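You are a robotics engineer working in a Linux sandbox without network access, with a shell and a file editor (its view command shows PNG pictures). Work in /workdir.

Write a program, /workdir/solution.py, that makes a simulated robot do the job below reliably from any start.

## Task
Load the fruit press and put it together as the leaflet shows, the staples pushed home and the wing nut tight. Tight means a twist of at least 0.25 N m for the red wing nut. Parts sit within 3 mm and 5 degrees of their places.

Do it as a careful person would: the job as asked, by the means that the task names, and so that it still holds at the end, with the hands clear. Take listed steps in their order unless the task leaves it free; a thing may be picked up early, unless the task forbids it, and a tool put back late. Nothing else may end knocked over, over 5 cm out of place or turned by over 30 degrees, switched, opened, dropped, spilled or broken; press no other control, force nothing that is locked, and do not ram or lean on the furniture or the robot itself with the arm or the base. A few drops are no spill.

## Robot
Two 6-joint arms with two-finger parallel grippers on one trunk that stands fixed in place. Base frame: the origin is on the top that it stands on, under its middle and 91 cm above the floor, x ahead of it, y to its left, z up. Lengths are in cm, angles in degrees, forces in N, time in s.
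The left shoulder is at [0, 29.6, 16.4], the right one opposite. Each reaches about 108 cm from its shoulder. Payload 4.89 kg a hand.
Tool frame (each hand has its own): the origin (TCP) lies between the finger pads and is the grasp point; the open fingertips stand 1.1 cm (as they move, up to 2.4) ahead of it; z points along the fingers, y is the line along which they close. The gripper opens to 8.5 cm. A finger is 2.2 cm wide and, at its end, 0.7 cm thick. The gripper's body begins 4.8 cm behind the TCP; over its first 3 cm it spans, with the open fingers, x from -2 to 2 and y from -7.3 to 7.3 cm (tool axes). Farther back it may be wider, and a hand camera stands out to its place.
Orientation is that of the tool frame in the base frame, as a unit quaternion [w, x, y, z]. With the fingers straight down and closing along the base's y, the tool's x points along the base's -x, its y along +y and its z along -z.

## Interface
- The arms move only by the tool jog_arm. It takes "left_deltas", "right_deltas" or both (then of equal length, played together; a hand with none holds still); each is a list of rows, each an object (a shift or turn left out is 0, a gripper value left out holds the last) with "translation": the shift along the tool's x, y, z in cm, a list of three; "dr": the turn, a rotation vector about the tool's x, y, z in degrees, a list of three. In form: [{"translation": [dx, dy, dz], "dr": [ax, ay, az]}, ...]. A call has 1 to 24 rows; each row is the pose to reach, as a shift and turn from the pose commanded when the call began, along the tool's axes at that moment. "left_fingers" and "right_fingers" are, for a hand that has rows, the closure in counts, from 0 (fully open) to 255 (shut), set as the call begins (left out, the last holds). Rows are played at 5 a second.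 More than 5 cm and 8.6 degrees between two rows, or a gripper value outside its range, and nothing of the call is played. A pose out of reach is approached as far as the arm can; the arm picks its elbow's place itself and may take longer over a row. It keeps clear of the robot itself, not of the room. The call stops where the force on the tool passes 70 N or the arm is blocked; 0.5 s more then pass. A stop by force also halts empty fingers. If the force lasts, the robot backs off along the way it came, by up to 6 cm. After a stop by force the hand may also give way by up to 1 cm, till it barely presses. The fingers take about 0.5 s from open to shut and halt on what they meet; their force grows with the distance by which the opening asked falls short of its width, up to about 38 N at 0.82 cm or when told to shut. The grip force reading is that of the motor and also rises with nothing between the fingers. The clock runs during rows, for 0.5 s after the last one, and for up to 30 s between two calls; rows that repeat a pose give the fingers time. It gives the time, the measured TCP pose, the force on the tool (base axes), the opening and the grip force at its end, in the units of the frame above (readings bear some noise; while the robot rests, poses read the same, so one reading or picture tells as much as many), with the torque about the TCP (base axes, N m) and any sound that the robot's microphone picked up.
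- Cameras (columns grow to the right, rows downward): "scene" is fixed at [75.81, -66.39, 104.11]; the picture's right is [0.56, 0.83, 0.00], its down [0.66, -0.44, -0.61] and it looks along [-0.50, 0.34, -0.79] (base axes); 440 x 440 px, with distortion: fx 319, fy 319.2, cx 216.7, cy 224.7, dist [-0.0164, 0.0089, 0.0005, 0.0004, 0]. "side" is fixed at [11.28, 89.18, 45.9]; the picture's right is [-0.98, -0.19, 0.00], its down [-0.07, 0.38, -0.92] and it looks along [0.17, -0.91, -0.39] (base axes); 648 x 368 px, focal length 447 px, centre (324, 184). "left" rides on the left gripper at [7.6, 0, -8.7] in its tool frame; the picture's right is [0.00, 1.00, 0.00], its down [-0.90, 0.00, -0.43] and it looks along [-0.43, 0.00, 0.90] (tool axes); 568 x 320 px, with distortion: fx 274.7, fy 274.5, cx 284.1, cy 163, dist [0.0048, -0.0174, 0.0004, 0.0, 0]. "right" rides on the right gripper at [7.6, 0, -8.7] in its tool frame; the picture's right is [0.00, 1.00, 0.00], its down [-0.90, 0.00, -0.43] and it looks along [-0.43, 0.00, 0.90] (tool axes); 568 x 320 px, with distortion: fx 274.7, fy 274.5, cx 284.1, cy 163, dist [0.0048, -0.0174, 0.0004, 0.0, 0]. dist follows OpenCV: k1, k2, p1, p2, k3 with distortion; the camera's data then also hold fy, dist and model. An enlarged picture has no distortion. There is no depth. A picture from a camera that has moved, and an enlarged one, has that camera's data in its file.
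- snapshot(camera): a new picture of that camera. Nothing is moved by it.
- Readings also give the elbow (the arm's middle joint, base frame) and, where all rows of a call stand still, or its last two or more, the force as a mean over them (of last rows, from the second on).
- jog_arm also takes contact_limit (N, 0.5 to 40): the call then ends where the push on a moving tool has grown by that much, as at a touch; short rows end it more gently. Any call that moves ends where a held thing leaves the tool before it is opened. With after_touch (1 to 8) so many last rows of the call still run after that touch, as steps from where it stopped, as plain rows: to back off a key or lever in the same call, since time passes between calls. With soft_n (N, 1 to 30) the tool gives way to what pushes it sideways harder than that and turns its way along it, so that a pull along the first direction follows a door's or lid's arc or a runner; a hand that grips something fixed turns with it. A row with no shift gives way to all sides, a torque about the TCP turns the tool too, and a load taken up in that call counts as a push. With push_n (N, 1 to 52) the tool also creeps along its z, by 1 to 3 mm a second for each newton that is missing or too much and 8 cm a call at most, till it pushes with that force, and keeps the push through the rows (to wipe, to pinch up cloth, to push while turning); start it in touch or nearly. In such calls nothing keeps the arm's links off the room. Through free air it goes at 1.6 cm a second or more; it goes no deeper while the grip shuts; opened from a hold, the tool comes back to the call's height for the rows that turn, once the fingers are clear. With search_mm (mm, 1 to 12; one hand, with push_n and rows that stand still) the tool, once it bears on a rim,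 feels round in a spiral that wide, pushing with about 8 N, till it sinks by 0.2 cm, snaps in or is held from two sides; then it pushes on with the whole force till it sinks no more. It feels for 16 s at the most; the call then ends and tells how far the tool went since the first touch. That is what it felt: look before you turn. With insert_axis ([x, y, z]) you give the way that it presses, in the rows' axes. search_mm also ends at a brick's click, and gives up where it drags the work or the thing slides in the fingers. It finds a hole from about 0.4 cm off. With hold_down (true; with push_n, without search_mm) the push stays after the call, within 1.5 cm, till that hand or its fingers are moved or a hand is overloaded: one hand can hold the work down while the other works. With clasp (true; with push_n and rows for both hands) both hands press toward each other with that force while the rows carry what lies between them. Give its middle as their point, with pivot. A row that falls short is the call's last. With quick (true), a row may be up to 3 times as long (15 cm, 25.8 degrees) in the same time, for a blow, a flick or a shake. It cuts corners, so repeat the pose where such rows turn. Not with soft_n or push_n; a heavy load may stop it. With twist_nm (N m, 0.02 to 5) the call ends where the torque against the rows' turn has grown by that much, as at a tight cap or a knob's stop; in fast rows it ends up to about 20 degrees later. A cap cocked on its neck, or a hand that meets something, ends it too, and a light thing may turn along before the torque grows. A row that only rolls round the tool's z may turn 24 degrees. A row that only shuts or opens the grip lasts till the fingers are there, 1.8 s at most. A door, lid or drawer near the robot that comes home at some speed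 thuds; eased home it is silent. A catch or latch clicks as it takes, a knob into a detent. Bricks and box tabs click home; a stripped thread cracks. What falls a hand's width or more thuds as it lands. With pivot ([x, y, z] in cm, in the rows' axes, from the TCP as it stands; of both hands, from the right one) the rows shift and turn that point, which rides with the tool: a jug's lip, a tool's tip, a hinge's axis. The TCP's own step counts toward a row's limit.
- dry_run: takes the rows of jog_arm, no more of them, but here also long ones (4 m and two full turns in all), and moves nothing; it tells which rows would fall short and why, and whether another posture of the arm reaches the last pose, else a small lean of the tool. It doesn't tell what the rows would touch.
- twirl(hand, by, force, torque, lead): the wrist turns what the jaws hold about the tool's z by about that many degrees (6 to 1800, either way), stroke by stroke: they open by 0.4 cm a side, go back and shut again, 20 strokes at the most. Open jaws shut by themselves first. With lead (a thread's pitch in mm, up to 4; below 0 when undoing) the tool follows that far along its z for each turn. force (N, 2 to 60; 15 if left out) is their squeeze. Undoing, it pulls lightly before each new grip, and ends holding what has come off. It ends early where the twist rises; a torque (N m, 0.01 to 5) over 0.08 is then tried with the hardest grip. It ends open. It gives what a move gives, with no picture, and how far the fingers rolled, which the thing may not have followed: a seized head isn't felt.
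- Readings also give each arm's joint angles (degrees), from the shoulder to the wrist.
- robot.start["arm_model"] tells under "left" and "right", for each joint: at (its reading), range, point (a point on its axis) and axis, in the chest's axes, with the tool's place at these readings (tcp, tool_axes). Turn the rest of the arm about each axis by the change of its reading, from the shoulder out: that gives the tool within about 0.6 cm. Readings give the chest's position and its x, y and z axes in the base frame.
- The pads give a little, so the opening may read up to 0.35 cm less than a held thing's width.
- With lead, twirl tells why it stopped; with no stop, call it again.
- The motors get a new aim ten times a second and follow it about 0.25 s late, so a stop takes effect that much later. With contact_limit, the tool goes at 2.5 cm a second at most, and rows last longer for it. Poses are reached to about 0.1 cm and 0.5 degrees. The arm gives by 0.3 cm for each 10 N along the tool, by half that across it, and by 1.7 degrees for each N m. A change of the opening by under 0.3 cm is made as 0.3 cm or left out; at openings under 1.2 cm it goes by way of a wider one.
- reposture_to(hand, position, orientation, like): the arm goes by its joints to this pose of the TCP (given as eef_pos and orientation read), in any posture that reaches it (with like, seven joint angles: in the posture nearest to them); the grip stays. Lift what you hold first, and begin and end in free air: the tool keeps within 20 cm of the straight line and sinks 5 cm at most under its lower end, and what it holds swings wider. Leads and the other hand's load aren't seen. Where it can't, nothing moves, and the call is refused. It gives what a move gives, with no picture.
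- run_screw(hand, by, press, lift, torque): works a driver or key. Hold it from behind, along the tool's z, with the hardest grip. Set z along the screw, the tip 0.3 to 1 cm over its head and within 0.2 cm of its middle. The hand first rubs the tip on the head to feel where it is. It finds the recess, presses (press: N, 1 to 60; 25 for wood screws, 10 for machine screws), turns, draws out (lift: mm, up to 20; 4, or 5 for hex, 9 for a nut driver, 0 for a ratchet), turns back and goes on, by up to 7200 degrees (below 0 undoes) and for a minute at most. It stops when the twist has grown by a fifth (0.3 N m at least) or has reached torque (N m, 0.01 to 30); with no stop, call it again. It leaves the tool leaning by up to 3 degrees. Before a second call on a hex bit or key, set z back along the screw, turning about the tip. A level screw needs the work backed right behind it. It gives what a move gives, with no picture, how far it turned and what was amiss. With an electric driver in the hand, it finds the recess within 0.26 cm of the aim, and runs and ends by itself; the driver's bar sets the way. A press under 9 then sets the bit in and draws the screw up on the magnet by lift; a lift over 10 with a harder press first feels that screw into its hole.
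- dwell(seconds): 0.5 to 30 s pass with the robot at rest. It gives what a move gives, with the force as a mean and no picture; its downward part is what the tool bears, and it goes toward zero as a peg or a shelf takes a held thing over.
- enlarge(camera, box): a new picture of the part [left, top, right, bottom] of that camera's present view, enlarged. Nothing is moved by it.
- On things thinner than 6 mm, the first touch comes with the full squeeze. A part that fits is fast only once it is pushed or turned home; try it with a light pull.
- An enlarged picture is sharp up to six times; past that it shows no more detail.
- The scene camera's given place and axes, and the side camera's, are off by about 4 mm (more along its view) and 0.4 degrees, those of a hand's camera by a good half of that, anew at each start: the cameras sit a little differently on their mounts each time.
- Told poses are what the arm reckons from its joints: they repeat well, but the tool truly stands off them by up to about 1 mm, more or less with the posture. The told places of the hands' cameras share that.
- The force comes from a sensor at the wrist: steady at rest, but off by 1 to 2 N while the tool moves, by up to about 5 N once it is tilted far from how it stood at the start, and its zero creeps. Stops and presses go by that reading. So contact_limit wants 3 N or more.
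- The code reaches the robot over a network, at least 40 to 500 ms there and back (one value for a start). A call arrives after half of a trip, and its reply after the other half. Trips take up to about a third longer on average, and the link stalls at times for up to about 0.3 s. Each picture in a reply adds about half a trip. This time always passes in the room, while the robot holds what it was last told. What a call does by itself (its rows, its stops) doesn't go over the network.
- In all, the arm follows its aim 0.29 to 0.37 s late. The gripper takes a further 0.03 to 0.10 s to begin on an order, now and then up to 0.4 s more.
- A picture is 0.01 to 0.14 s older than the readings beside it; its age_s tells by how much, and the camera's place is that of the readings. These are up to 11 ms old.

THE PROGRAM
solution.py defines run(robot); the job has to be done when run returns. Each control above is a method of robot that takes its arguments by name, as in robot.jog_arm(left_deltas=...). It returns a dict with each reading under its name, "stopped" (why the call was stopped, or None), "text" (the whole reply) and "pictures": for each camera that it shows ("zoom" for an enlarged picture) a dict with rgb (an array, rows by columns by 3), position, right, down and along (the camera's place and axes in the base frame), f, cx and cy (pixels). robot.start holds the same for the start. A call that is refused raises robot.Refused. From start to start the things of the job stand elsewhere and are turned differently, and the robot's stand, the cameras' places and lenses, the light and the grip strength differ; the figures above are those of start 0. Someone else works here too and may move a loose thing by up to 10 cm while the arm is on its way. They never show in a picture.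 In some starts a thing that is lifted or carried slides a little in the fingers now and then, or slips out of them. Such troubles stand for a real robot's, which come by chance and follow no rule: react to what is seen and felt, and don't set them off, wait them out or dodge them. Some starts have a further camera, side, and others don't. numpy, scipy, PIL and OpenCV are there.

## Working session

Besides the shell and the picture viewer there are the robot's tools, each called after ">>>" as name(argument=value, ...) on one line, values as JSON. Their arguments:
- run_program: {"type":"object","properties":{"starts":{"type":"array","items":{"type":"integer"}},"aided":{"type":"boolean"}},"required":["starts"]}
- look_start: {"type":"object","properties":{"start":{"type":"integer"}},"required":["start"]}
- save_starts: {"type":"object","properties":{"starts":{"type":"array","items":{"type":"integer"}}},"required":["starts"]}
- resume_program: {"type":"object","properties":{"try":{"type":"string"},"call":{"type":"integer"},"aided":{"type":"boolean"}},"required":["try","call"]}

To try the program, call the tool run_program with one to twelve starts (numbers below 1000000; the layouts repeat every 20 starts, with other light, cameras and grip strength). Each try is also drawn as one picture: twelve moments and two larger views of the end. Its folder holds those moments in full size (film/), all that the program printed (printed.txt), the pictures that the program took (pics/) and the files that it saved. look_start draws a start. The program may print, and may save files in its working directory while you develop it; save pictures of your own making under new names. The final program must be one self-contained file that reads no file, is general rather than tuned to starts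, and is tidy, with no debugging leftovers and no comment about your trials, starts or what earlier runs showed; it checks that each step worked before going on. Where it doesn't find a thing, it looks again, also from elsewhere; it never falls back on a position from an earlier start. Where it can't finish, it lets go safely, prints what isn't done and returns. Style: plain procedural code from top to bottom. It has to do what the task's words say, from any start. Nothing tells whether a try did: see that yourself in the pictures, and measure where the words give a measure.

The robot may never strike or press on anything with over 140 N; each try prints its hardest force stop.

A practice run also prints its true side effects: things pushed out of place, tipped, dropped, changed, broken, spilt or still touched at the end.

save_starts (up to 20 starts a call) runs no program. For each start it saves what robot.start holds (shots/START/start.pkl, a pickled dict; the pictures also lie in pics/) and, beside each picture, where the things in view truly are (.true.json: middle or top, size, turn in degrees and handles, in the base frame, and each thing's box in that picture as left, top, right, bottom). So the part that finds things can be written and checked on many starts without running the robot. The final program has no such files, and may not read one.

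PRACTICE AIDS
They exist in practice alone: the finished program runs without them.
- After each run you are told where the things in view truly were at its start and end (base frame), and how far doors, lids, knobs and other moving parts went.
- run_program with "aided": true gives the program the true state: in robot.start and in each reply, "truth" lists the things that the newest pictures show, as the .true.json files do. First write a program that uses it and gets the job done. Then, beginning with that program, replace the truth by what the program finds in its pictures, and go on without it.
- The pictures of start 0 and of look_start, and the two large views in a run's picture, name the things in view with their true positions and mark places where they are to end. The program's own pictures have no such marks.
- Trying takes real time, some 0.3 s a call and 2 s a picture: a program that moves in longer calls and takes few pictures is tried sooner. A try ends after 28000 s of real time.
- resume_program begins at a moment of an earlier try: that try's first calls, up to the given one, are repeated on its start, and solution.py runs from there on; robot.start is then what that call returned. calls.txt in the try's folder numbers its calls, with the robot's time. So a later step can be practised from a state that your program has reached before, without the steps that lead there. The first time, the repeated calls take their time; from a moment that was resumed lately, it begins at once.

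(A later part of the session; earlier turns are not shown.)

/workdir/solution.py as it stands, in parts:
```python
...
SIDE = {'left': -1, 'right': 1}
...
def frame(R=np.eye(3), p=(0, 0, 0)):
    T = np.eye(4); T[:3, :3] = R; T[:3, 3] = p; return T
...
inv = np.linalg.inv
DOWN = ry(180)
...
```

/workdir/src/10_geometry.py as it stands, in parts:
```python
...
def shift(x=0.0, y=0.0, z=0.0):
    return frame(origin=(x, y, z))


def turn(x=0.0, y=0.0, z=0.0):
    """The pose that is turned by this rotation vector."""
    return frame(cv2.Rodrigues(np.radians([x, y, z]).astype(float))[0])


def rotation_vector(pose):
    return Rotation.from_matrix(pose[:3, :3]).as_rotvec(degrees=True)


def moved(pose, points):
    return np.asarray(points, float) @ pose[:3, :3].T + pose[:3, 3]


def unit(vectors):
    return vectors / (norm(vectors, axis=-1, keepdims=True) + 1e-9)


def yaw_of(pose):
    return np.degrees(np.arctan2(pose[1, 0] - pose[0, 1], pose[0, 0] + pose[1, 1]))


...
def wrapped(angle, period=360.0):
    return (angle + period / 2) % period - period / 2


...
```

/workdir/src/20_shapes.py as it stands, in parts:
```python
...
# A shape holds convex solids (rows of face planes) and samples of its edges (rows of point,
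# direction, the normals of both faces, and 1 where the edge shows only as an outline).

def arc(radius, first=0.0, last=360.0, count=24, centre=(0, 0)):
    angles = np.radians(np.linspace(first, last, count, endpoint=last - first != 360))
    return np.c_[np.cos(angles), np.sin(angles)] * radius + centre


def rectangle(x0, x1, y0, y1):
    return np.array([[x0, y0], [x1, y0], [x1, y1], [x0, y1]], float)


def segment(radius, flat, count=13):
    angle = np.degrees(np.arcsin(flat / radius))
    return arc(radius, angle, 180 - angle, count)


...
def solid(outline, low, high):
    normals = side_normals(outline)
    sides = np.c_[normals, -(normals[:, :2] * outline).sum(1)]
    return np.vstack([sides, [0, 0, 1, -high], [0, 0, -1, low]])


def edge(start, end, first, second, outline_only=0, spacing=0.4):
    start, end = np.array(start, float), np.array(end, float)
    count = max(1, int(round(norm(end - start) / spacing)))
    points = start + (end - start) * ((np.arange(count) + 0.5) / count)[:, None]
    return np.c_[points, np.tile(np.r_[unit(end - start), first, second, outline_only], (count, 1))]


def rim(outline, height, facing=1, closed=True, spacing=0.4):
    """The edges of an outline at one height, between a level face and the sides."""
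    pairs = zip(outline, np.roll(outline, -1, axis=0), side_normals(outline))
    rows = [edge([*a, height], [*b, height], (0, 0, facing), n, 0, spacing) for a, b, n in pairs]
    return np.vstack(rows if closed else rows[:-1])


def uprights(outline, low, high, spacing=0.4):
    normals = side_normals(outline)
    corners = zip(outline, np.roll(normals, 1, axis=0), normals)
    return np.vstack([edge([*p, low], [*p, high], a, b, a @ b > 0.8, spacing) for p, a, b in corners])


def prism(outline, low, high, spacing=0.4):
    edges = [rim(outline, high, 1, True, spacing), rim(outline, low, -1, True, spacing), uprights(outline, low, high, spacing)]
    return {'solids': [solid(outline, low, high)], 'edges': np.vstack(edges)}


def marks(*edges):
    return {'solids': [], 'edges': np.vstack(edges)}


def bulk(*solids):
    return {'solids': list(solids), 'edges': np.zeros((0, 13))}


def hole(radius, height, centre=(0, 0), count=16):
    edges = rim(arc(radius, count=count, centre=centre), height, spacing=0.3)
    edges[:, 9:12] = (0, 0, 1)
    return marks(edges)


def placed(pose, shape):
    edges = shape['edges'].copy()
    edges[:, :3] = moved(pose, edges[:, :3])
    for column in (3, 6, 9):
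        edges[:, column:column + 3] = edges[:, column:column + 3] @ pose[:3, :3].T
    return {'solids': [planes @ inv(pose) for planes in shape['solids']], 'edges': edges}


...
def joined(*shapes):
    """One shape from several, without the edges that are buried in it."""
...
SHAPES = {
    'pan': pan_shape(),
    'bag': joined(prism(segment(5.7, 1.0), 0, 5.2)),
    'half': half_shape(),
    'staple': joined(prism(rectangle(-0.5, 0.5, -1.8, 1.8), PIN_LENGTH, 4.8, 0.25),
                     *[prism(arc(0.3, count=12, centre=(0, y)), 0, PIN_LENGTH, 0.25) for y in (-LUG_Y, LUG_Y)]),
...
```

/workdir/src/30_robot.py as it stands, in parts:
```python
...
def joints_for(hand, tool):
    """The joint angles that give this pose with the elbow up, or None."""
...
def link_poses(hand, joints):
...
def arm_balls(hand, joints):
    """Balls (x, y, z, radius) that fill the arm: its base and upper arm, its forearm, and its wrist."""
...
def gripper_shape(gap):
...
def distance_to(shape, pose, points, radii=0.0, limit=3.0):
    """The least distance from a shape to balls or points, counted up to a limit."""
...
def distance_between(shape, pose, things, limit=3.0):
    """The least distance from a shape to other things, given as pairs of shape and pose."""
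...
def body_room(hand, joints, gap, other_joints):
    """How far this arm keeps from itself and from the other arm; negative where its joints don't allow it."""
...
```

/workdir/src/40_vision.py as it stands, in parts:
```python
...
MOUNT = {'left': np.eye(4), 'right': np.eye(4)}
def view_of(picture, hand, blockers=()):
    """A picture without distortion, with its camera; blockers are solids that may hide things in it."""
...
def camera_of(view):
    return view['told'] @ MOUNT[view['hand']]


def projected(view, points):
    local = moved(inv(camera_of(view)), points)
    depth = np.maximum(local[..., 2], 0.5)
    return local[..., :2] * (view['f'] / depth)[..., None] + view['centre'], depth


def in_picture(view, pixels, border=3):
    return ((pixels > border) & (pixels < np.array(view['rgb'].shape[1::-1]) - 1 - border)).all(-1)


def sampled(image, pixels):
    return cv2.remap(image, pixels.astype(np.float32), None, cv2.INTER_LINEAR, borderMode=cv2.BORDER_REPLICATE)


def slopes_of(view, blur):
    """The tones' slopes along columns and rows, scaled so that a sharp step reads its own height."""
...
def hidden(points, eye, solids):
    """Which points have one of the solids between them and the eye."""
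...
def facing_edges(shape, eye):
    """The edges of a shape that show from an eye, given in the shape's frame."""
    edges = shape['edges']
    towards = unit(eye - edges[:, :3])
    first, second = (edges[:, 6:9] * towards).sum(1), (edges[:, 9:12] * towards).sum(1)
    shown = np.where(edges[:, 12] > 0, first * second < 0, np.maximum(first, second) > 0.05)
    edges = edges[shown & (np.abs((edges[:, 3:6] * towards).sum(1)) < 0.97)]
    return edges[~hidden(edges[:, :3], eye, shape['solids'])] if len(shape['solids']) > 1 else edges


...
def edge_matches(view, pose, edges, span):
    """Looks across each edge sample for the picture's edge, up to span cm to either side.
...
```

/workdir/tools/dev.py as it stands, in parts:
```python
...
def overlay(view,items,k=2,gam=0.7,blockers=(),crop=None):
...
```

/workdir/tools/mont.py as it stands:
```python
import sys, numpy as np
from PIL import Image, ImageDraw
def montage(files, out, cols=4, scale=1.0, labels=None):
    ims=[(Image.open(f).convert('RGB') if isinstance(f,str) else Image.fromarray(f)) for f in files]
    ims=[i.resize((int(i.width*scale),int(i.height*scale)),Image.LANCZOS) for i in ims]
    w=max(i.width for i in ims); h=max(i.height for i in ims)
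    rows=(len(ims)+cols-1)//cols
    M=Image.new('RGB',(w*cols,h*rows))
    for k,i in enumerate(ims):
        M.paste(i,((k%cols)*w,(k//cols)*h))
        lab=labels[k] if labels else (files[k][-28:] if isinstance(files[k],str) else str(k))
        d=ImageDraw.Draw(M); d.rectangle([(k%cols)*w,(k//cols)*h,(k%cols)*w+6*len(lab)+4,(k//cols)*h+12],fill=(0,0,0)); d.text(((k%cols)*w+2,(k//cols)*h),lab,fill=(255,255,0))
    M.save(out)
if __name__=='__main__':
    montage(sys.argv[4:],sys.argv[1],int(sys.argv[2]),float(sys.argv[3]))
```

View /workdir/v/a.png

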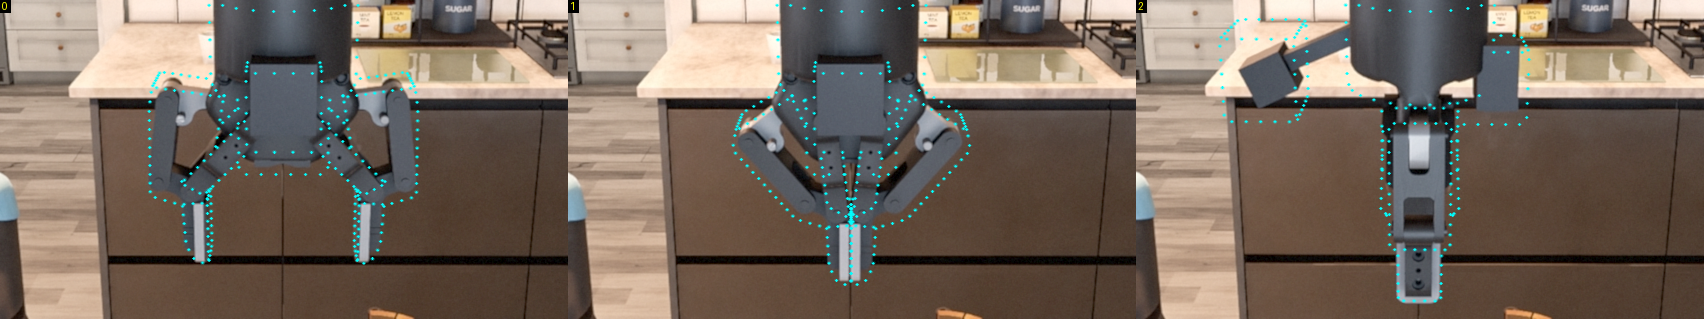

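```bash
cd /workdir; cat > src/50_motion.py <<'EOF'

# ---------------------------------------------------------------- moving

READING = {}
THINGS = {}
HELD = {}
POLE = joined(prism(arc(4.6, count=10), 0, 7.5, 1.5), prism(rectangle(-8, 8.2, -2.8, 2.8), 7, 10.5, 1.0),
              placed(shift(0, 0, 9) @ turn(y=-14), prism(arc(2.6, count=8), 0, 70, 2.0)))


class Trouble(Exception):
    """A step didn't go as it should; it may be tried again."""


def noted(reply):
    READING.update({key: value for key, value in reply.items() if key != 'pictures'})
    return reply


def tool_pose(hand):
    w, x, y, z = READING[hand + '_orientation']
    return frame(Rotation.from_quat([x, y, z, w]).as_matrix(), READING[hand + '_eef_pos'])


def joints_now(hand):
    return np.delete(np.array(READING[hand + '_joint angles'], float), 2)


def gap_now(hand):
    return float(np.clip(READING[hand + '_finger_gap'], 0, OPEN))


def force_now(hand):
    return np.array(READING[hand + '_contact_force'], float)


def obstacles(*left_out):
    """Shapes and poses of all that stands about, but for the things that are named or held."""
    held = [grip['name'] for grip in HELD.values()]
    return [(POLE, np.eye(4))] + [(SHAPES[thing['kind']], thing['pose']) for name, thing in THINGS.items()
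                                  if name not in left_out and name not in held]


def solids_of(things):
    return [planes @ inv(pose) for shape, pose in things for planes in shape['solids']]


def room_at(hand, joints, gap, things, load=None, other_joints=None):
    """How far the arm, its gripper and a load (shape and pose in the tool frame) keep from everything."""
    room = body_room(hand, joints, gap, joints_now(OTHER[hand]) if other_joints is None else other_joints)
    if room < 0:
        return room
    tool, balls = link_poses(hand, joints)[4], np.vstack(arm_balls(hand, joints)[1:])
    for shape, pose in [(gripper_shape(gap), tool)] + ([(load[0], tool @ load[1])] if load else []):
        room = min(room, moved(pose, shape['edges'][:, :3])[:, 2].min(), distance_between(shape, pose, things, room))
    if load:
        own = np.vstack([arm_balls(hand, joints)[0], arm_balls(OTHER[hand], joints_now(OTHER[hand]))[0]])
        room = distance_to(load[0], tool @ load[1], own[:, :3], own[:, 3], room)
    return min(room, (balls[:, 2] - balls[:, 3]).min(),
               *[distance_to(shape, pose, balls[:, :3], balls[:, 3], room) for shape, pose in things])


def load_of(hand):
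    return (SHAPES[THINGS[HELD[hand]['name']]['kind']], HELD[hand]['pose']) if hand in HELD else None


def line(start, end, step=4.5, angle=8.0):
    """Poses along the straight way from one pose to another."""
    way, vector = end[:3, 3] - start[:3, 3], rotation_vector(inv(start) @ end)
    count = int(max(1, np.ceil(norm(way) / step), np.ceil(norm(vector) / angle)))
    return [shift(*way * part) @ start @ turn(*vector * part) for part in np.arange(1, count + 1) / count]


def play(robot, hand, poses, gap=None, **options):
    """Takes the tool through the poses; gives the reason for a stop, or None."""
    if gap is not None:
        options[hand + '_fingers'] = int(np.clip(round(255 * (1 - gap / OPEN)), 0, 255))
    base = tool_pose(hand)
    for first in range(0, len(poses), 20):
        steps = [inv(base) @ pose for pose in poses[first:first + 20]]
        options[hand + '_deltas'] = [{'translation': s[:3, 3].tolist(), 'dr': rotation_vector(s).tolist()} for s in steps]
        stopped = noted(robot.jog_arm(**options))['stopped']
        if stopped:
            return stopped
        base = base @ steps[-1]
    return None


def glide(robot, hand, goal, step=3.0, **options):
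    return play(robot, hand, line(tool_pose(hand), goal, step) + [goal], **options)


def set_fingers(robot, hand, gap):
    play(robot, hand, [tool_pose(hand)] * 3, gap)
    return gap_now(hand)


def joint_way(hand, stations):
    """Joint angles along straight joint moves through the stations, close enough to serve as rows."""
    fine = [a + (b - a) * part for a, b in zip(stations, stations[1:])
            for part in np.linspace(0, 1, int(np.abs(b - a).max() / 0.7) + 2)[1:]]
    way, last, before = [], link_poses(hand, stations[0])[4], stations[0]
    for joints in fine:
        if len(line(last, link_poses(hand, joints)[4], 4.6, 8.0)) > 1 or np.abs(joints - (way or stations[:1])[-1]).max() > 12:
            way.append(before)
            last = link_poses(hand, before)[4]
        before = joints
    return way + [stations[-1]]


def route(hand, goal, gap):
    """Poses that take the hand to the goal clear of everything, or None."""
    start, things, load = tool_pose(hand), obstacles(), load_of(hand)
    first, last = joints_now(hand), joints_for(hand, goal)
    if last is None:
        return None
    ends = [(pose[:3, 3], room_at(hand, joints, gap, things, load)) for pose, joints in ((start, first), (goal, last))]

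    def raised(pose, height):
        return joints_for(hand, shift(z=max(0, height - pose[2, 3])) @ pose)

    def clear(joints):
        point = link_poses(hand, joints)[4][:3, 3]
        needed = min(2.0, *[room - 0.15 + 0.15 * norm(point - end) for end, room in ends])
        return room_at(hand, joints, gap, things, load) >= needed

    detours = [[]] + [[raised(start, height), raised(goal, height)] for height in (18, 24, 30, 36, 43)]
    for height in (32, 42):
        hub = np.array([(first[0] + last[0]) / 2, -5, 88 - height / 2, 83 - height / 2, 90, (first[5] + last[5]) / 2])
        detours.append([raised(start, height), hub, raised(goal, height)])
        detours.append([raised(start, height), np.r_[first[0], hub[1:]], np.r_[last[0], hub[1:]], raised(goal, height)])
    for detour in detours:
        if all(joints is not None for joints in detour):
            way = joint_way(hand, [first, *detour, last])
            if all(clear(joints) for joints in way[1::2] + way[::2]):
                return [link_poses(hand, joints)[4] for joints in way]
    return None


def travel(robot, hand, goal, gap=None):
    """Moves the hand through free air."""
    poses = route(hand, goal, gap_now(hand) if gap is None else max(gap, gap_now(hand)))
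    if poses is None:
        raise Trouble('no clear way for the %s arm' % hand)
    stopped = play(robot, hand, poses + [poses[-1]], gap)
    if not stopped and norm((goal - tool_pose(hand))[:3, 3]) > 0.15:
        stopped = glide(robot, hand, goal)
    if stopped or norm((goal - tool_pose(hand))[:3, 3]) > 0.6:
        raise Trouble('the %s arm fell short (%s)' % (hand, stopped))


def parked_joints(hand, heading):
    return np.array([-heading, -20, 100, 80, 90, -heading / 2])


def park(robot, hand, heading):
    if np.abs(joints_now(hand) - parked_joints(hand, heading))[:3].max() > 3:
        travel(robot, hand, link_poses(hand, parked_joints(hand, heading))[4])


# ---------------------------------------------------------------- looking

def aimed(point, distance, yaw, lean):
    """The tool pose whose camera sees the point from a distance, looking towards yaw and leaning from the vertical."""
    tool = turn(z=yaw) @ turn(y=33 - lean) @ DOWN
    sight = (turn(z=yaw) @ turn(y=-lean))[:3, :3] @ (0, 0, -distance)
    return shift(*point - sight - (tool @ CAMERA)[:3, 3]) @ tool


def own_blockers(hand):
    """The solids of the robot's body that may come before this hand's camera."""
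    cube = solid(arc(1.05, count=8), -0.9, 0.9)
    balls = np.vstack([arm_balls(side, joints_now(side))[0] for side in SIDE])
    arms = [np.c_[cube[:, :3], cube[:, 3] * ball[3] - cube[:, :3] @ ball[:3]] for ball in balls]
    return solids_of([(gripper_shape(gap_now(hand)), tool_pose(hand))])[:-1] + arms


def picture(robot, hand, points=None, margin=1.5):
    """A view from the hand's camera, enlarged to the points with a margin (cm) around them if these are given."""
    if points is None:
        return view_of(robot.snapshot(camera=hand)['pictures'][hand], hand, own_blockers(hand))
    lens = READING['lens'][hand]
    local = moved(inv(tool_pose(hand) @ CAMERA @ MOUNT[hand]), points)
    depth = np.maximum(local[:, 2:], 3)
    pixels, spare = local[:, :2] / depth * lens['f'] + lens['centre'], margin * lens['f'] / np.median(depth)
    low, high = np.clip(pixels.min(0) - spare, 0, lens['size']), np.clip(pixels.max(0) + spare, 0, lens['size'])
    size = lens['size'] * np.clip(((high - low) / lens['size']).max(), 1 / 6, 1)
    corner = np.clip((low + high - size) / 2, 0, lens['size'] - size)
    box = np.r_[corner, corner + size].round().astype(int).tolist()
    if size[0] > 0.92 * lens['size'][0]:
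        return picture(robot, hand)
    return view_of(robot.enlarge(camera=hand, box=box)['pictures']['zoom'], hand, own_blockers(hand))


def begin(robot):
    noted(robot.start)
    READING['lens'] = {}
    for hand in SIDE:
        shot = robot.start['pictures'][hand]
        READING['lens'][hand] = {'f': shot['f'], 'centre': np.array([shot['cx'], shot['cy']]), 'size': np.array(shot['rgb'].shape[1::-1])}
        SHOULDER[hand] = np.array(robot.start['arm_model'][hand]['point'][0]) + READING['chest position']

EOF
cat > tools/build.py <<'EOF'
"""build.py [extra files...]: concatenates src/NN_*.py and the extras into solution.py"""
import glob, sys
open('/workdir/solution.py','w').write(''.join(open(f).read() for f in sorted(glob.glob('/workdir/src/[0-9]*.py'))+sys.argv[1:]).rstrip()+'\n')
EOF
cat > /tmp/measure_run.py <<'EOF'
import pickle
KIND={'fruit press pan':'pan','press basket half':'half','basket staple':'staple','apple pulp bag':'bag','half moon board':'moon','pressing block':'block','pressure plate':'plate','brass thrust washer':'washer','red wing nut':'nut'}
SHAPES['leaflet']=joined(placed(ACROSS_X,prism(np.array([[-10.5,0],[10.5,0],[10.5,27.5],[8.5,27.5]]),-22,22,1.5)))
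def run(robot):
    begin(robot)
    for i,t in enumerate(robot.start['truth']):
        if t['name']=='fruit press leaflet': THINGS['leaflet']={'kind':'leaflet','pose':shift(*t['centre'][:2])@turn(z=t['yaw'])}
        if t['name'] in KIND:
            k=KIND[t['name']]; m=SHAPES[k]['middle'] if k!='pan' else np.array([0,-1.25,9.5])
            THINGS[k+str(i)]={'kind':k,'pose':shift(*t['centre'])@turn(z=t['yaw'])@shift(*-m),'tilt':t['tilt']}
    out=[]
    for hand in ('left','right'):
        park(robot,OTHER[hand],60)
        kinds=['pan','half','staple','block'] if hand=='left' else ['pan','bag','moon','nut','washer','plate']
        for k in kinds:
            names=[n for n,t in THINGS.items() if t['kind']==k and not t['tilt']]
            if not names: continue
            n=max(names,key=lambda n:-abs(norm(THINGS[n]['pose'][:2,3]-SHOULDER[hand][:2])-36))
            T=THINGS[n]['pose']; P=moved(T,SHAPES[k]['middle']); pts=moved(T,SHAPES[k]['edges'][:,:3])
            dist={'pan':33,'half':26}.get(k,22)
            if k=='pan': P=moved(T,(0,0,8))
            for j,yaw in enumerate((-150,-100,-50,0,50,100,150)):
                for lean in ((48,35,20) if j%2 else (15,30)):
                    G=aimed(P,dist,yaw*(1 if hand=='left' else -1),lean)
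                    if room_at(hand,joints_for(hand,G),OPEN,obstacles())>1.5 and route(hand,G,OPEN):
                        try: travel(robot,hand,G)
                        except Trouble as e: print(e,k,yaw,lean,np.round(joints_for(hand,G)),joints_now(hand)); continue
                        v=picture(robot,hand,pts,1.0); del v['tones']; out.append((n,k,T,v)); break
    pickle.dump(out,open('views.pkl','wb')); print(len(out))
EOF
python3 tools/build.py /tmp/measure_run.py
```

```text
(no output)
```

>>> run_program(starts=[4,11], aided=true)

```text
start 4: the program ran to its end; ended at 280 s after 131 calls; force stops 0; side effects: none; picture: runs/007_start4/film.png
truly, at the start (base frame, cm): fruit press pan middle [36.5, -2.3, 9.5], turned -85.0 degrees; press basket half middle [51.9, 35.2, 4.3], turned 126.0 degrees; basket staple middle [23.1, 31.9, 4.0], turned -83.0 degrees; apple pulp bag middle [54.5, -34.3, 2.6], turned 76.0 degrees; half moon board middle [15.0, -7.3, 1.4], turned -47.0 degrees; pressing block middle [15.7, 32.8, 1.9], turned 44.0 degrees; press basket half middle [32.7, 28.5, 5.5], turned -83.0 degrees; basket staple middle [22.5, 36.8, 4.0], turned -83.0 degrees; apple pulp bag middle [32.6, -23.6, 3.8], turned -64.0 degrees; half moon board middle [15.2, -24.2, 2.0], turned 158.0 degrees; pressing block middle [30.7, 45.2, 1.1], turned 103.0 degrees; pressure plate middle [44.4, -20.8, 2.4], turned -84.0 degrees; brass thrust washer middle [32.3, -40.8, 2.2], turned -91.0 degrees; red wing nut middle [32.5, -34.0, 2.7], turned -1.0 degrees; fruit press leaflet middle [64.3, 2.3, 13.3], turned -90.0 degrees; dark press board middle [34.0, -30.4, 1.6], turned -91.0 degrees
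truly, at the end (base frame, cm): fruit press pan middle [36.5, -2.3, 9.5], turned -85.0 degrees; press basket half middle [51.9, 35.2, 4.3], turned 126.0 degrees; basket staple middle [23.1, 31.9, 4.0], turned -83.0 degrees; apple pulp bag middle [54.5, -34.3, 2.6], turned 76.0 degrees; half moon board middle [15.0, -7.3, 1.4], turned -47.0 degrees; pressing block middle [15.7, 32.8, 1.9], turned 44.0 degrees; press basket half middle [32.7, 28.5, 5.5], turned -83.0 degrees; basket staple middle [22.5, 36.8, 4.0], turned -83.0 degrees; apple pulp bag middle [32.6, -23.6, 3.8], turned -64.0 degrees; half moon board middle [15.2, -24.2, 2.0], turned 158.0 degrees; pressing block middle [30.7, 45.2, 1.1], turned 103.0 degrees; pressure plate middle [44.4, -20.8, 2.4], turned -84.0 degrees; brass thrust washer middle [32.3, -40.8, 2.2], turned -91.0 degrees; red wing nut middle [32.5, -34.0, 2.7], turned -1.0 degrees; dark press board middle [34.0, -30.4, 1.6], turned -91.0 degrees; fruit press leaflet middle [64.3, 2.3, 13.3], turned -90.0 degrees
58

start 11: the program ran to its end; ended at 263 s after 151 calls; force stops 0; side effects: none; picture: runs/007_start11/film.png
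truly, at the start (base frame, cm): fruit press pan middle [32.9, 0.7, 9.5], turned -94.0 degrees; press basket half middle [50.9, 34.4, 5.1], turned 26.0 degrees; basket staple middle [23.3, 34.4, 4.0], turned -83.0 degrees; apple pulp bag middle [44.7, -33.4, 3.8], turned -83.0 degrees; half moon board middle [24.4, -22.2, 2.6], turned 66.0 degrees; pressing block middle [22.4, 31.1, 2.4], turned -81.0 degrees; press basket half middle [32.9, 31.2, 5.5], turned -83.0 degrees; basket staple middle [22.6, 39.4, 4.0], turned -83.0 degrees; apple pulp bag middle [39.9, -18.6, 3.8], turned 160.0 degrees; half moon board middle [15.2, -30.3, 1.4], turned 92.0 degrees; pressing block middle [16.1, -1.8, 1.2], turned 172.0 degrees; pressure plate middle [55.1, -29.2, 1.2], turned -166.0 degrees; brass thrust washer middle [33.5, -41.9, 2.2], turned -90.0 degrees; red wing nut middle [33.5, -35.1, 2.7], turned 0.0 degrees; fruit press leaflet middle [62.7, -0.1, 13.3], turned -88.0 degrees; dark press board middle [35.0, -31.5, 1.6], turned -90.0 degrees
truly, at the end (base frame, cm): fruit press pan middle [32.9, 0.7, 9.5], turned -94.0 degrees; press basket half middle [50.9, 34.4, 5.1], turned 26.0 degrees; basket staple middle [23.3, 34.4, 4.0], turned -83.0 degrees; apple pulp bag middle [44.7, -33.4, 3.8], turned -83.0 degrees; half moon board middle [24.4, -22.2, 2.6], turned 66.0 degrees; pressing block middle [22.4, 31.1, 2.4], turned -81.0 degrees; press basket half middle [32.9, 31.2, 5.5], turned -83.0 degrees; basket staple middle [22.6, 39.4, 4.0], turned -83.0 degrees; apple pulp bag middle [39.9, -18.6, 3.8], turned 160.0 degrees; pressing block middle [16.1, -1.8, 1.2], turned 172.0 degrees; pressure plate middle [55.1, -29.2, 1.2], turned -166.0 degrees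; brass thrust washer middle [33.5, -41.9, 2.2], turned -90.0 degrees; red wing nut middle [33.5, -35.1, 2.7], turned 0.0 degrees; dark press board middle [35.0, -31.5, 1.6], turned -90.0 degrees; fruit press leaflet middle [62.7, -0.1, 13.3], turned -88.0 degrees
64
```

```bash
cd /workdir
python3 - <<'EOF'
import re
s=open('/workdir/src/20_shapes.py').read()
s=s.replace("""# direction, the normals of both faces, and 1 where the edge shows only as an outline).""","""# direction, the normals of both faces, 1 where the edge shows only as an outline, and its rounding).""")
s=s.replace("first, second, outline_only], (count, 1))]","first, second, outline_only, 0], (count, 1))]")
s=s.replace("np.zeros((0, 13))","np.zeros((0, 14))")
s=s.replace('''def marks(*edges):''','''def rounded(shape, radius):
    shape['edges'][:, 13] = radius
    shape['edges'][:, 12] = np.maximum(shape['edges'][:, 12], radius > 0.15)
    return shape


def marks(*edges):''')
open('/workdir/src/20_shapes.py','w').write(s)
s=open('/workdir/src/40_vision.py').read()
s=s.replace("""    edges = edges[shown & (np.abs((edges[:, 3:6] * towards).sum(1)) < 0.97)]
    return edges[~hidden(edges[:, :3], eye, shape['solids'])] if len(shape['solids']) > 1 else edges
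""","""    shown &= np.abs((edges[:, 3:6] * towards).sum(1)) < 0.97
    if len(shape['solids']) > 1:
        shown[shown] = ~hidden(edges[shown, :3], eye, shape['solids'])
    corner, beside = edges[:, 6:9] + edges[:, 9:12], unit(np.cross(edges[:, 3:6], towards))
    outward = np.where((first * second < 0)[:, None], beside * np.sign((beside * corner).sum(1))[:, None], unit(corner))
    inset = corner / (1 + (edges[:, 6:9] * edges[:, 9:12]).sum(1, keepdims=True))
    return np.c_[edges[:, :3] + edges[:, 13:] * (outward - inset), edges[:, 3:]][shown]
""")
open('/workdir/src/40_vision.py','w').write(s)
EOF
cat > tools/ba.py <<'EOF'
exec(open('/workdir/tools/dev.py').read())
def retone(v):
    r,g,b=np.moveaxis(np.log(v['rgb'].astype(np.float32)+20),2,0); v['tones']=np.dstack([(r+g+b)/3,1.5*(r-g),1.2*(g-b)]); return v
D=dict(p_ro=10.78,p_ri=10.28,p_z=5.55,g_ri=7.2,g_ro=7.55,g_z=4.35,t_x=6.0,t_w=0.13,t_z=4.35,s_r=0.78,s_t=0.6,sp_w=0.55,sp_z=3.6,
 h_ri=6.15,h_ro=6.75,h_e=0.3,h_z=8.4,h_hr=6.88,h_1=1.3,h_2=2.6,h_3=5.7,h_4=7.0,l_x=8.1,l_y=1.1,l_r=0.8,l_t=7.0,l_b=5.2,l_h=0.45,
 st_w=0.5,st_l=1.8,st_b=2.2,st_r=0.25,b_r=5.7,b_f=1.0,b_z=5.2,m_r=6.0,m_f=0.9,m_z=1.2,r_l=4.0,r_a=2.45,r_b=3.85,r_z=2.8,r_r=0.08,
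 k_w=1.1,k_l=4.3,k_z=2.4,k_r=0.1,a_r=4.3,a_z=0.9,a_h=1.7,a_t=2.4,a_o=0.95,w_r=1.8,w_o=0.95,w_z=0.4,n_r=1.8,n_z=3.0,n_l=4.8,n_w=0.7,n_b=1.2,n_t=2.9,n_o=1.0,n_rr=0.25)
if os.path.exists('/workdir/tools/dims.json'): D.update(json.load(open('/workdir/tools/dims.json')))
def build(k,d):
    g=type('o',(),d)
    if k=='pan':
        return joined(bulk(*SHAPES['pan']['solids'][:1],solid(arc(.75,count=16),4,18.7)),marks(rim(arc(g.p_ro,count=48),g.p_z,spacing=2),rim(arc(g.p_ri,count=48),g.p_z,spacing=2)),hole(g.g_ri,g.g_z,count=48),hole(g.g_ro,g.g_z,count=48),
          *[marks(rim(rectangle(a,b,-g.t_w,g.t_w),g.t_z,spacing=0.2)) for a,b in ((g.t_x,7.2),(-7.2,-g.t_x))],marks(uprights(arc(g.s_r,count=32),11,18.4,0.6)),hole(g.s_t,19))
    if k=='half':
        inner,outer,hoop=segment(g.h_ri,g.h_e,17),segment(g.h_ro,g.h_e,17),segment(g.h_hr,0.35,17)
        wall=np.vstack([outer,inner[::-1]])
        st=[solid(np.array([outer[i],outer[i+2],inner[i+2],inner[i]])*1.008,0,g.h_z) for i in range(0,16,2)]
        hoops=np.vstack([rim(hoop,h,closed=False) for h in (g.h_1,g.h_2,g.h_3,g.h_4)]); hoops[:,6:9]=hoops[:,9:12]
        lugs=[]
        for x in (-g.l_x,g.l_x): lugs+=[prism(arc(g.l_r,count=16,centre=(x,g.l_y)),g.l_b,g.l_t),hole(g.l_h,g.l_t,(x,g.l_y),10)]
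        return joined(bulk(*st),marks(rim(wall,g.h_z),rim(wall,0,-1),uprights(wall,0,g.h_z),hoops),*lugs)
    if k=='staple': return joined(rounded(prism(rectangle(-g.st_w,g.st_w,-g.st_l,g.st_l),g.st_b,4.8,0.25),g.st_r))
    if k=='bag': return joined(prism(segment(g.b_r,g.b_f),0,g.b_z))
    if k=='moon': return joined(prism(segment(g.m_r,g.m_f),0,g.m_z),rounded(prism(rectangle(-g.r_l,g.r_l,g.r_a,g.r_b),g.m_z,g.r_z),g.r_r))
    if k=='block': return joined(rounded(prism(rectangle(-g.k_w,g.k_w,-g.k_l,g.k_l),0,g.k_z),g.k_r))
    if k=='plate': return joined(prism(arc(g.a_r,count=32),0,g.a_z),prism(arc(g.a_h),g.a_z,g.a_t),hole(g.a_o,g.a_t))
    if k=='washer': return joined(prism(arc(g.w_r),0,g.w_z),hole(g.w_o,g.w_z))
    if k=='nut': return joined(prism(arc(g.n_r,count=8),0,g.n_z),*[rounded(prism(rectangle(a,b,-g.n_w,g.n_w),g.n_b,g.n_t),g.n_rr) for a,b in ((1.5,g.n_l),(-g.n_l,-1.5))],hole(g.n_o,g.n_z,count=8))
OBS=[];OBJ={};MO={}
for s in (4,11):
    for n,k,T,v in pickle.load(open(f'/workdir/runs/007_start{s}/views.pkl','rb')):
        T=T.copy(); T[2,3]=round(T[2,3]/0.4)*0.4
        OBJ.setdefault((s,n),[k,T,T.copy()]); MO[(s,v['hand'])]=np.eye(4); OBS.append(((s,n),(s,v['hand']),retone(v),np.eye(4)))
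names=list(D); oi={o:len(names)+3*i for i,o in enumerate(OBJ)}; mi={m:len(names)+3*len(OBJ)+6*i for i,m in enumerate(MO)}; N0=len(names)+3*len(OBJ)+6*len(MO)
N=N0+3*len(OBS); D0=dict(D); VS=np.zeros((len(OBS),3))
if __name__=='__main__':
  for span in (0.6,0.5,0.4,0.3,0.3,0.25,0.2,0.2,0.15,0.15,0.12,0.12):
    SH={k:build(k,D) for k in set(o[0] for o in OBJ.values())}; dS={k:[] for k in SH}
    for k in SH:
        for i,n in enumerate(names):
            b=build(k,dict(D,**{n:D[n]+1e-4}))
            if b['edges'].shape==SH[k]['edges'].shape and np.abs(b['edges']-SH[k]['edges']).max()>1e-7: dS[k].append((i,b))
    A=[];B=[];W=[]
    for j,(o,m,v,_) in enumerate(OBS):
        k,T,_=OBJ[o]; MOUNT[v['hand']]=MO[m]; T=shift(*VS[j])@T; eye=moved(inv(T),camera_of(v)[:3,3])
        e=facing_edges(SH[k],eye); P=moved(T,e[:,:3]); ok=in_picture(v,projected(v,P)[0])&~hidden(P,camera_of(v)[:3,3],v['blockers'][:9])
        off,st,P,dr=edge_matches(v,T,e[ok],span); row=np.zeros((len(off),N))
        for i,b in dS[k]:
            e2=facing_edges(b,eye)
            if e2.shape==e.shape: row[:,i]=(((e2-e)[ok,:3]/1e-4)@T[:3,:3].T*dr).sum(1)
        row[:,oi[o]:oi[o]+3]=np.c_[dr[:,:2],np.radians(np.cross(P-T[:3,3],dr)[:,2])]
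        C=camera_of(v); row[:,mi[m]:mi[m]+6]=-np.c_[dr@C[:3,:3],np.radians(np.cross(P-C[:3,3],dr)@C[:3,:3])]
        row[:,N0+3*j:N0+3*j+3]=dr
        A.append(row.astype('f4'));B.append(off);W.append(st/(1+(off/(0.5*span))**2)**2/span**2*0.3)
    A=np.vstack(A);B=np.concatenate(B);W=np.concatenate(W)
    pr=np.r_[np.full(len(names),1/0.15**2),np.full(N0-len(names),1/0.5**2),np.full(N-N0,1/0.03**2)]
    cur=np.r_[np.zeros(N0),VS.ravel()]
    x=np.linalg.solve(A.T@(A*W[:,None].astype('f4'))+np.diag(pr),A.T@(W*B)-pr*cur)
    for i,n in enumerate(names): D[n]+=x[i]
    for o in OBJ: OBJ[o][1]=shift(*x[oi[o]:oi[o]+2])@OBJ[o][1]@turn(z=x[oi[o]+2])
    for m in MO: MO[m]=MO[m]@shift(*x[mi[m]:mi[m]+3])@turn(*x[mi[m]+3:mi[m]+6])
    VS+=x[N0:].reshape(-1,3)
  print(' '.join('%s=%.2f'%(n,D[n]) for n in names)); json.dump(D,open('/workdir/tools/dims.json','w'))
  for o,(k,T,T0) in OBJ.items(): print(o,T[:3,3]-T0[:3,3],'%.1f'%wrapped(yaw_of(T)-yaw_of(T0)),end='; ')
  for m in MO: print(m,MO[m][:3,3],rotation_vector(MO[m]))
  print('view shift rms',VS.std(0))
  pickle.dump((OBJ,MO,VS),open('/tmp/ba.pkl','wb'))
  ims=[]
  for k,idx in (('half',(1,3,5)),('staple',(1,)),('nut',(1,)),('plate',(1,)),('block',(1,)),('moon',(3,)),('pan',(3,))):
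    L=[(j,o) for j,o in enumerate(OBS) if OBJ[o[0]][0]==k and o[0][0]==11]
    for i in idx:
        j,(o,m,v,_)=L[min(i,len(L)-1)]; MOUNT[v['hand']]=MO[m]; ims.append(overlay(v,[(build(k,D),shift(*VS[j])@OBJ[o][1])],k=1))
  montage(ims,'/workdir/v/a.png',3)
EOF
python3 tools/ba.py
```

```text
p_ro=10.85 p_ri=10.33 p_z=5.53 g_ri=7.37 g_ro=7.64 g_z=3.93 t_x=5.88 t_w=0.01 t_z=4.22 s_r=0.82 s_t=0.66 sp_w=0.55 sp_z=3.60 h_ri=6.25 h_ro=6.92 h_e=0.37 h_z=8.49 h_hr=7.04 h_1=1.40 h_2=2.41 h_3=5.92 h_4=7.00 l_x=8.19 l_y=1.13 l_r=0.75 l_t=7.11 l_b=5.29 l_h=0.53 st_w=0.49 st_l=1.79 st_b=2.21 st_r=0.28 b_r=5.76 b_f=1.03 b_z=5.10 m_r=6.04 m_f=0.92 m_z=1.12 r_l=4.05 r_a=2.51 r_b=3.84 r_z=2.73 r_r=0.13 k_w=1.10 k_l=4.30 k_z=2.37 k_r=0.16 a_r=4.35 a_z=0.77 a_h=1.73 a_t=2.36 a_o=0.87 w_r=1.84 w_o=0.89 w_z=0.37 n_r=1.84 n_z=2.97 n_l=4.81 n_w=0.70 n_b=1.20 n_t=2.96 n_o=0.83 n_rr=0.37
(4, 'pan0') [0.08 0.01 0.  ] -0.3; (4, 'half6') [-0.11 -0.01  0.  ] -0.0; (4, 'staple2') [-0.01 -0.06  0.  ] 0.0; (4, 'bag8') [0.03 0.02 0.  ] -0.5; (4, 'moon4') [0.04 0.04 0.  ] 0.4; (4, 'nut13') [0.   0.04 0.  ] -0.1; (4, 'washer12') [0.07 0.03 0.  ] -0.0; (4, 'plate11') [0.05 0.04 0.  ] -0.0; (11, 'pan0') [-0.01  0.06  0.  ] -0.1; (11, 'half6') [-0.16 -0.02  0.  ] 0.7; (11, 'staple2') [-0.08  0.08  0.  ] 0.1; (11, 'block10') [-0.01  0.09  0.  ] -0.0; (11, 'bag3') [0.03 0.05 0.  ] -0.1; (11, 'moon4') [0.02 0.   0.  ] -0.5; (11, 'nut13') [0.05 0.02 0.  ] -0.3; (11, 'washer12') [0.05 0.02 0.  ] 0.0; (11, 'plate11') [0.05 0.02 0.  ] 0.0; (4, 'left') [ 0.11 -0.1  -0.22] [ 0.29 -0.06  0.23]
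(4, 'right') [-0.46 -0.16  0.06] [0.07 0.39 0.12]
(11, 'left') [ 0.11 -0.13 -0.77] [ 0.25 -0.31 -0.06]
(11, 'right') [ 0.41 -0.23 -0.09] [-0.1  -0.34  0.39]
view shift rms [0.01 0.   0.  ]
```

View /workdir/v/a.png

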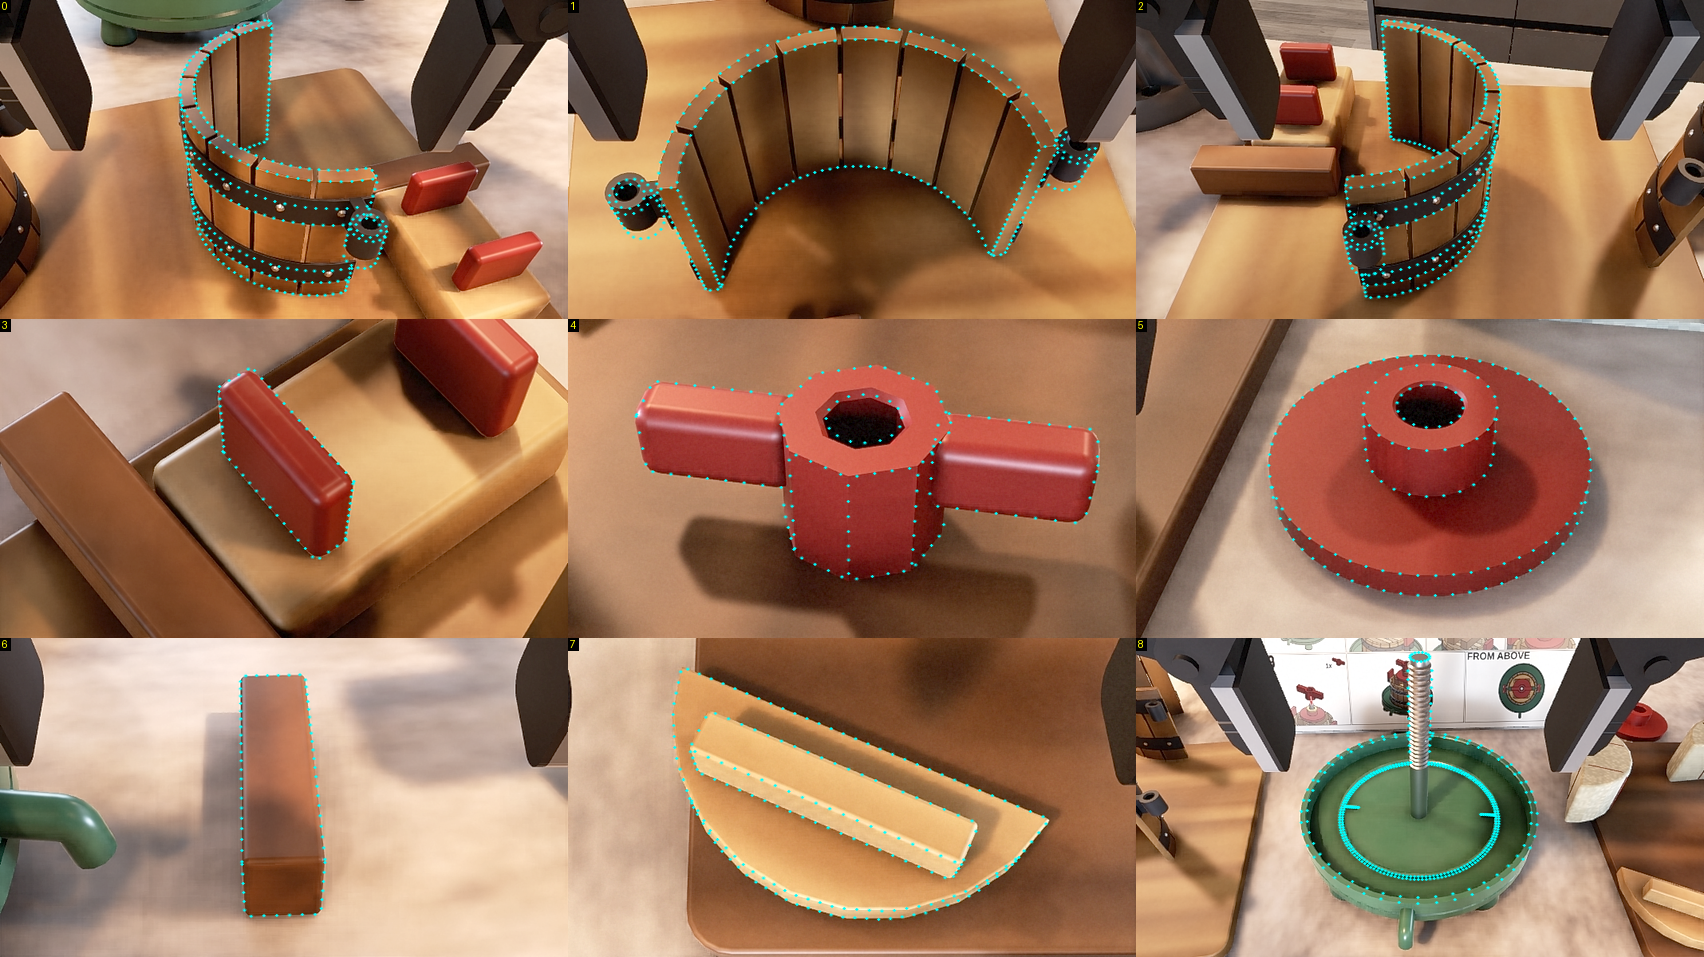

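```bash
cd /workdir; cat > /tmp/t4.py <<'EOF'
__name__='x'
exec(open('/workdir/tools/ba.py').read())
OBJ,MO,VS=pickle.load(open('/tmp/ba.pkl','rb'))
def views(k,s=None):
    for j,(o,m,v,_) in enumerate(OBS):
        if OBJ[o][0]==k and s in (None,o[0]):
            MOUNT[v['hand']]=MO[m]; yield v,OBJ[o][1]
def scan(k,rs,zs,centres,angles,outward):
    acc=np.zeros((len(zs),len(rs))); R,Z=np.meshgrid(rs,zs)
    for v,T in views(k):
        gx,gy=slopes_of(v,1); eye=moved(inv(T),camera_of(v)[:3,3])
        for c in centres:
          for a in np.radians(angles):
            n=np.array([np.cos(a),np.sin(a),0])
            if outward and unit(eye-np.r_[c,0]-n*rs.mean())@n<0.1: continue
            P=np.stack([c[0]+R*n[0],c[1]+R*n[1],Z],-1); px=projected(v,moved(T,P))[0]
            t=unit(projected(v,moved(T,P+0.05*np.array([-n[1],n[0],0])))[0]-px)
            g=norm(sampled(gx,px)*-t[...,1:]+sampled(gy,px)*t[...,:1],axis=2)
            acc+=g/(g+0.2)*in_picture(v,px)
    from scipy.ndimage import maximum_filter
    m=(acc==maximum_filter(acc,9))&(acc>0.7*acc.max())
    print(k,' | '.join('r %.2f z %.2f %.2f'%(rs[r],zs[z],acc[z,r]/acc.max()) for z,r in zip(*np.nonzero(m))))
scan('pan',np.arange(6.8,8,0.02),np.arange(3.7,4.8,0.02),[(0,0)],np.arange(0,360,10),0)
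scan('pan',np.arange(10,11.3,0.02),np.arange(5,6,0.02),[(0,0)],np.arange(0,360,10),0)
scan('half',np.arange(6.7,7.3,0.02),np.arange(-0.3,8.8,0.02),[(0,0)],np.arange(20,161,5),1)
scan('half',np.arange(5.9,7.2,0.02),np.arange(8,9,0.02),[(0,0)],np.arange(10,171,5),0)
ims=[]
for s in (4,11):
  for z in (7.0,7.3,7.6):
    acc=0;n=0
    for v,T in views('half',s):
        X,Y=np.meshgrid(np.arange(6,9.5,0.0125),np.arange(3,-0.5,-0.0125))
        for sg in (1,-1):
            px=projected(v,moved(T,np.stack([sg*X,Y,X*0+z],-1)))[0]
            if in_picture(v,px).all(): acc=acc+(sampled(v['rgb'],px)/255.)**0.6; n+=1
    im=(255*acc/n).astype(np.uint8)
    for x in (7,8,9): im[:,int((x-6)*80)]=(0,255,255)
    for y in (0,1,2): im[int((3-y)*80)]=(0,255,255)
    ims.append(im)
for s in (4,11):
  for z in (4.1,4.3,4.5):
    acc=0;n=0
    for v,T in views('pan',s):
        X,Y=np.meshgrid(np.arange(5,8.5,0.0125),np.arange(1.75,-1.75,-0.0125))
        for sg in (1,-1):
            px=projected(v,moved(T,np.stack([sg*X,sg*Y,X*0+z],-1)))[0]
            if in_picture(v,px).all(): a=sampled(v['rgb'],px).astype(float); acc=acc+a/a.mean(); n+=1
    a=(acc/n).mean(2); im=np.dstack([np.clip(128+(a-a.mean())*500,0,255).astype(np.uint8)]*3)
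    for x in (6,7,8): im[:,int((x-5)*80)]=(0,255,255)
    ims.append(im)
montage(ims,'v/a.png',6)
EOF
python3 /tmp/t4.py
```

```text
pan r 7.58 z 3.70 0.93 | r 7.66 z 3.92 0.93 | r 7.30 z 3.98 0.96 | r 7.22 z 4.32 0.97 | r 7.64 z 4.40 1.00
pan r 10.32 z 5.48 1.00 | r 10.84 z 5.54 0.96 | r 10.66 z 5.92 0.89
half r 6.88 z -0.08 0.89 | r 6.86 z 0.54 0.70 | r 6.70 z 0.84 0.91 | r 7.00 z 1.36 0.91 | r 7.06 z 1.50 0.91 | r 6.92 z 2.94 1.00 | r 6.80 z 5.64 0.97 | r 7.06 z 6.00 0.99 | r 7.28 z 6.30 0.91 | r 6.70 z 7.18 0.87 | r 6.92 z 7.46 0.99 | r 7.28 z 7.90 0.89 | r 6.88 z 8.46 0.82 | r 7.10 z 8.70 0.85
half r 6.22 z 8.50 1.00 | r 6.90 z 8.50 0.89
```

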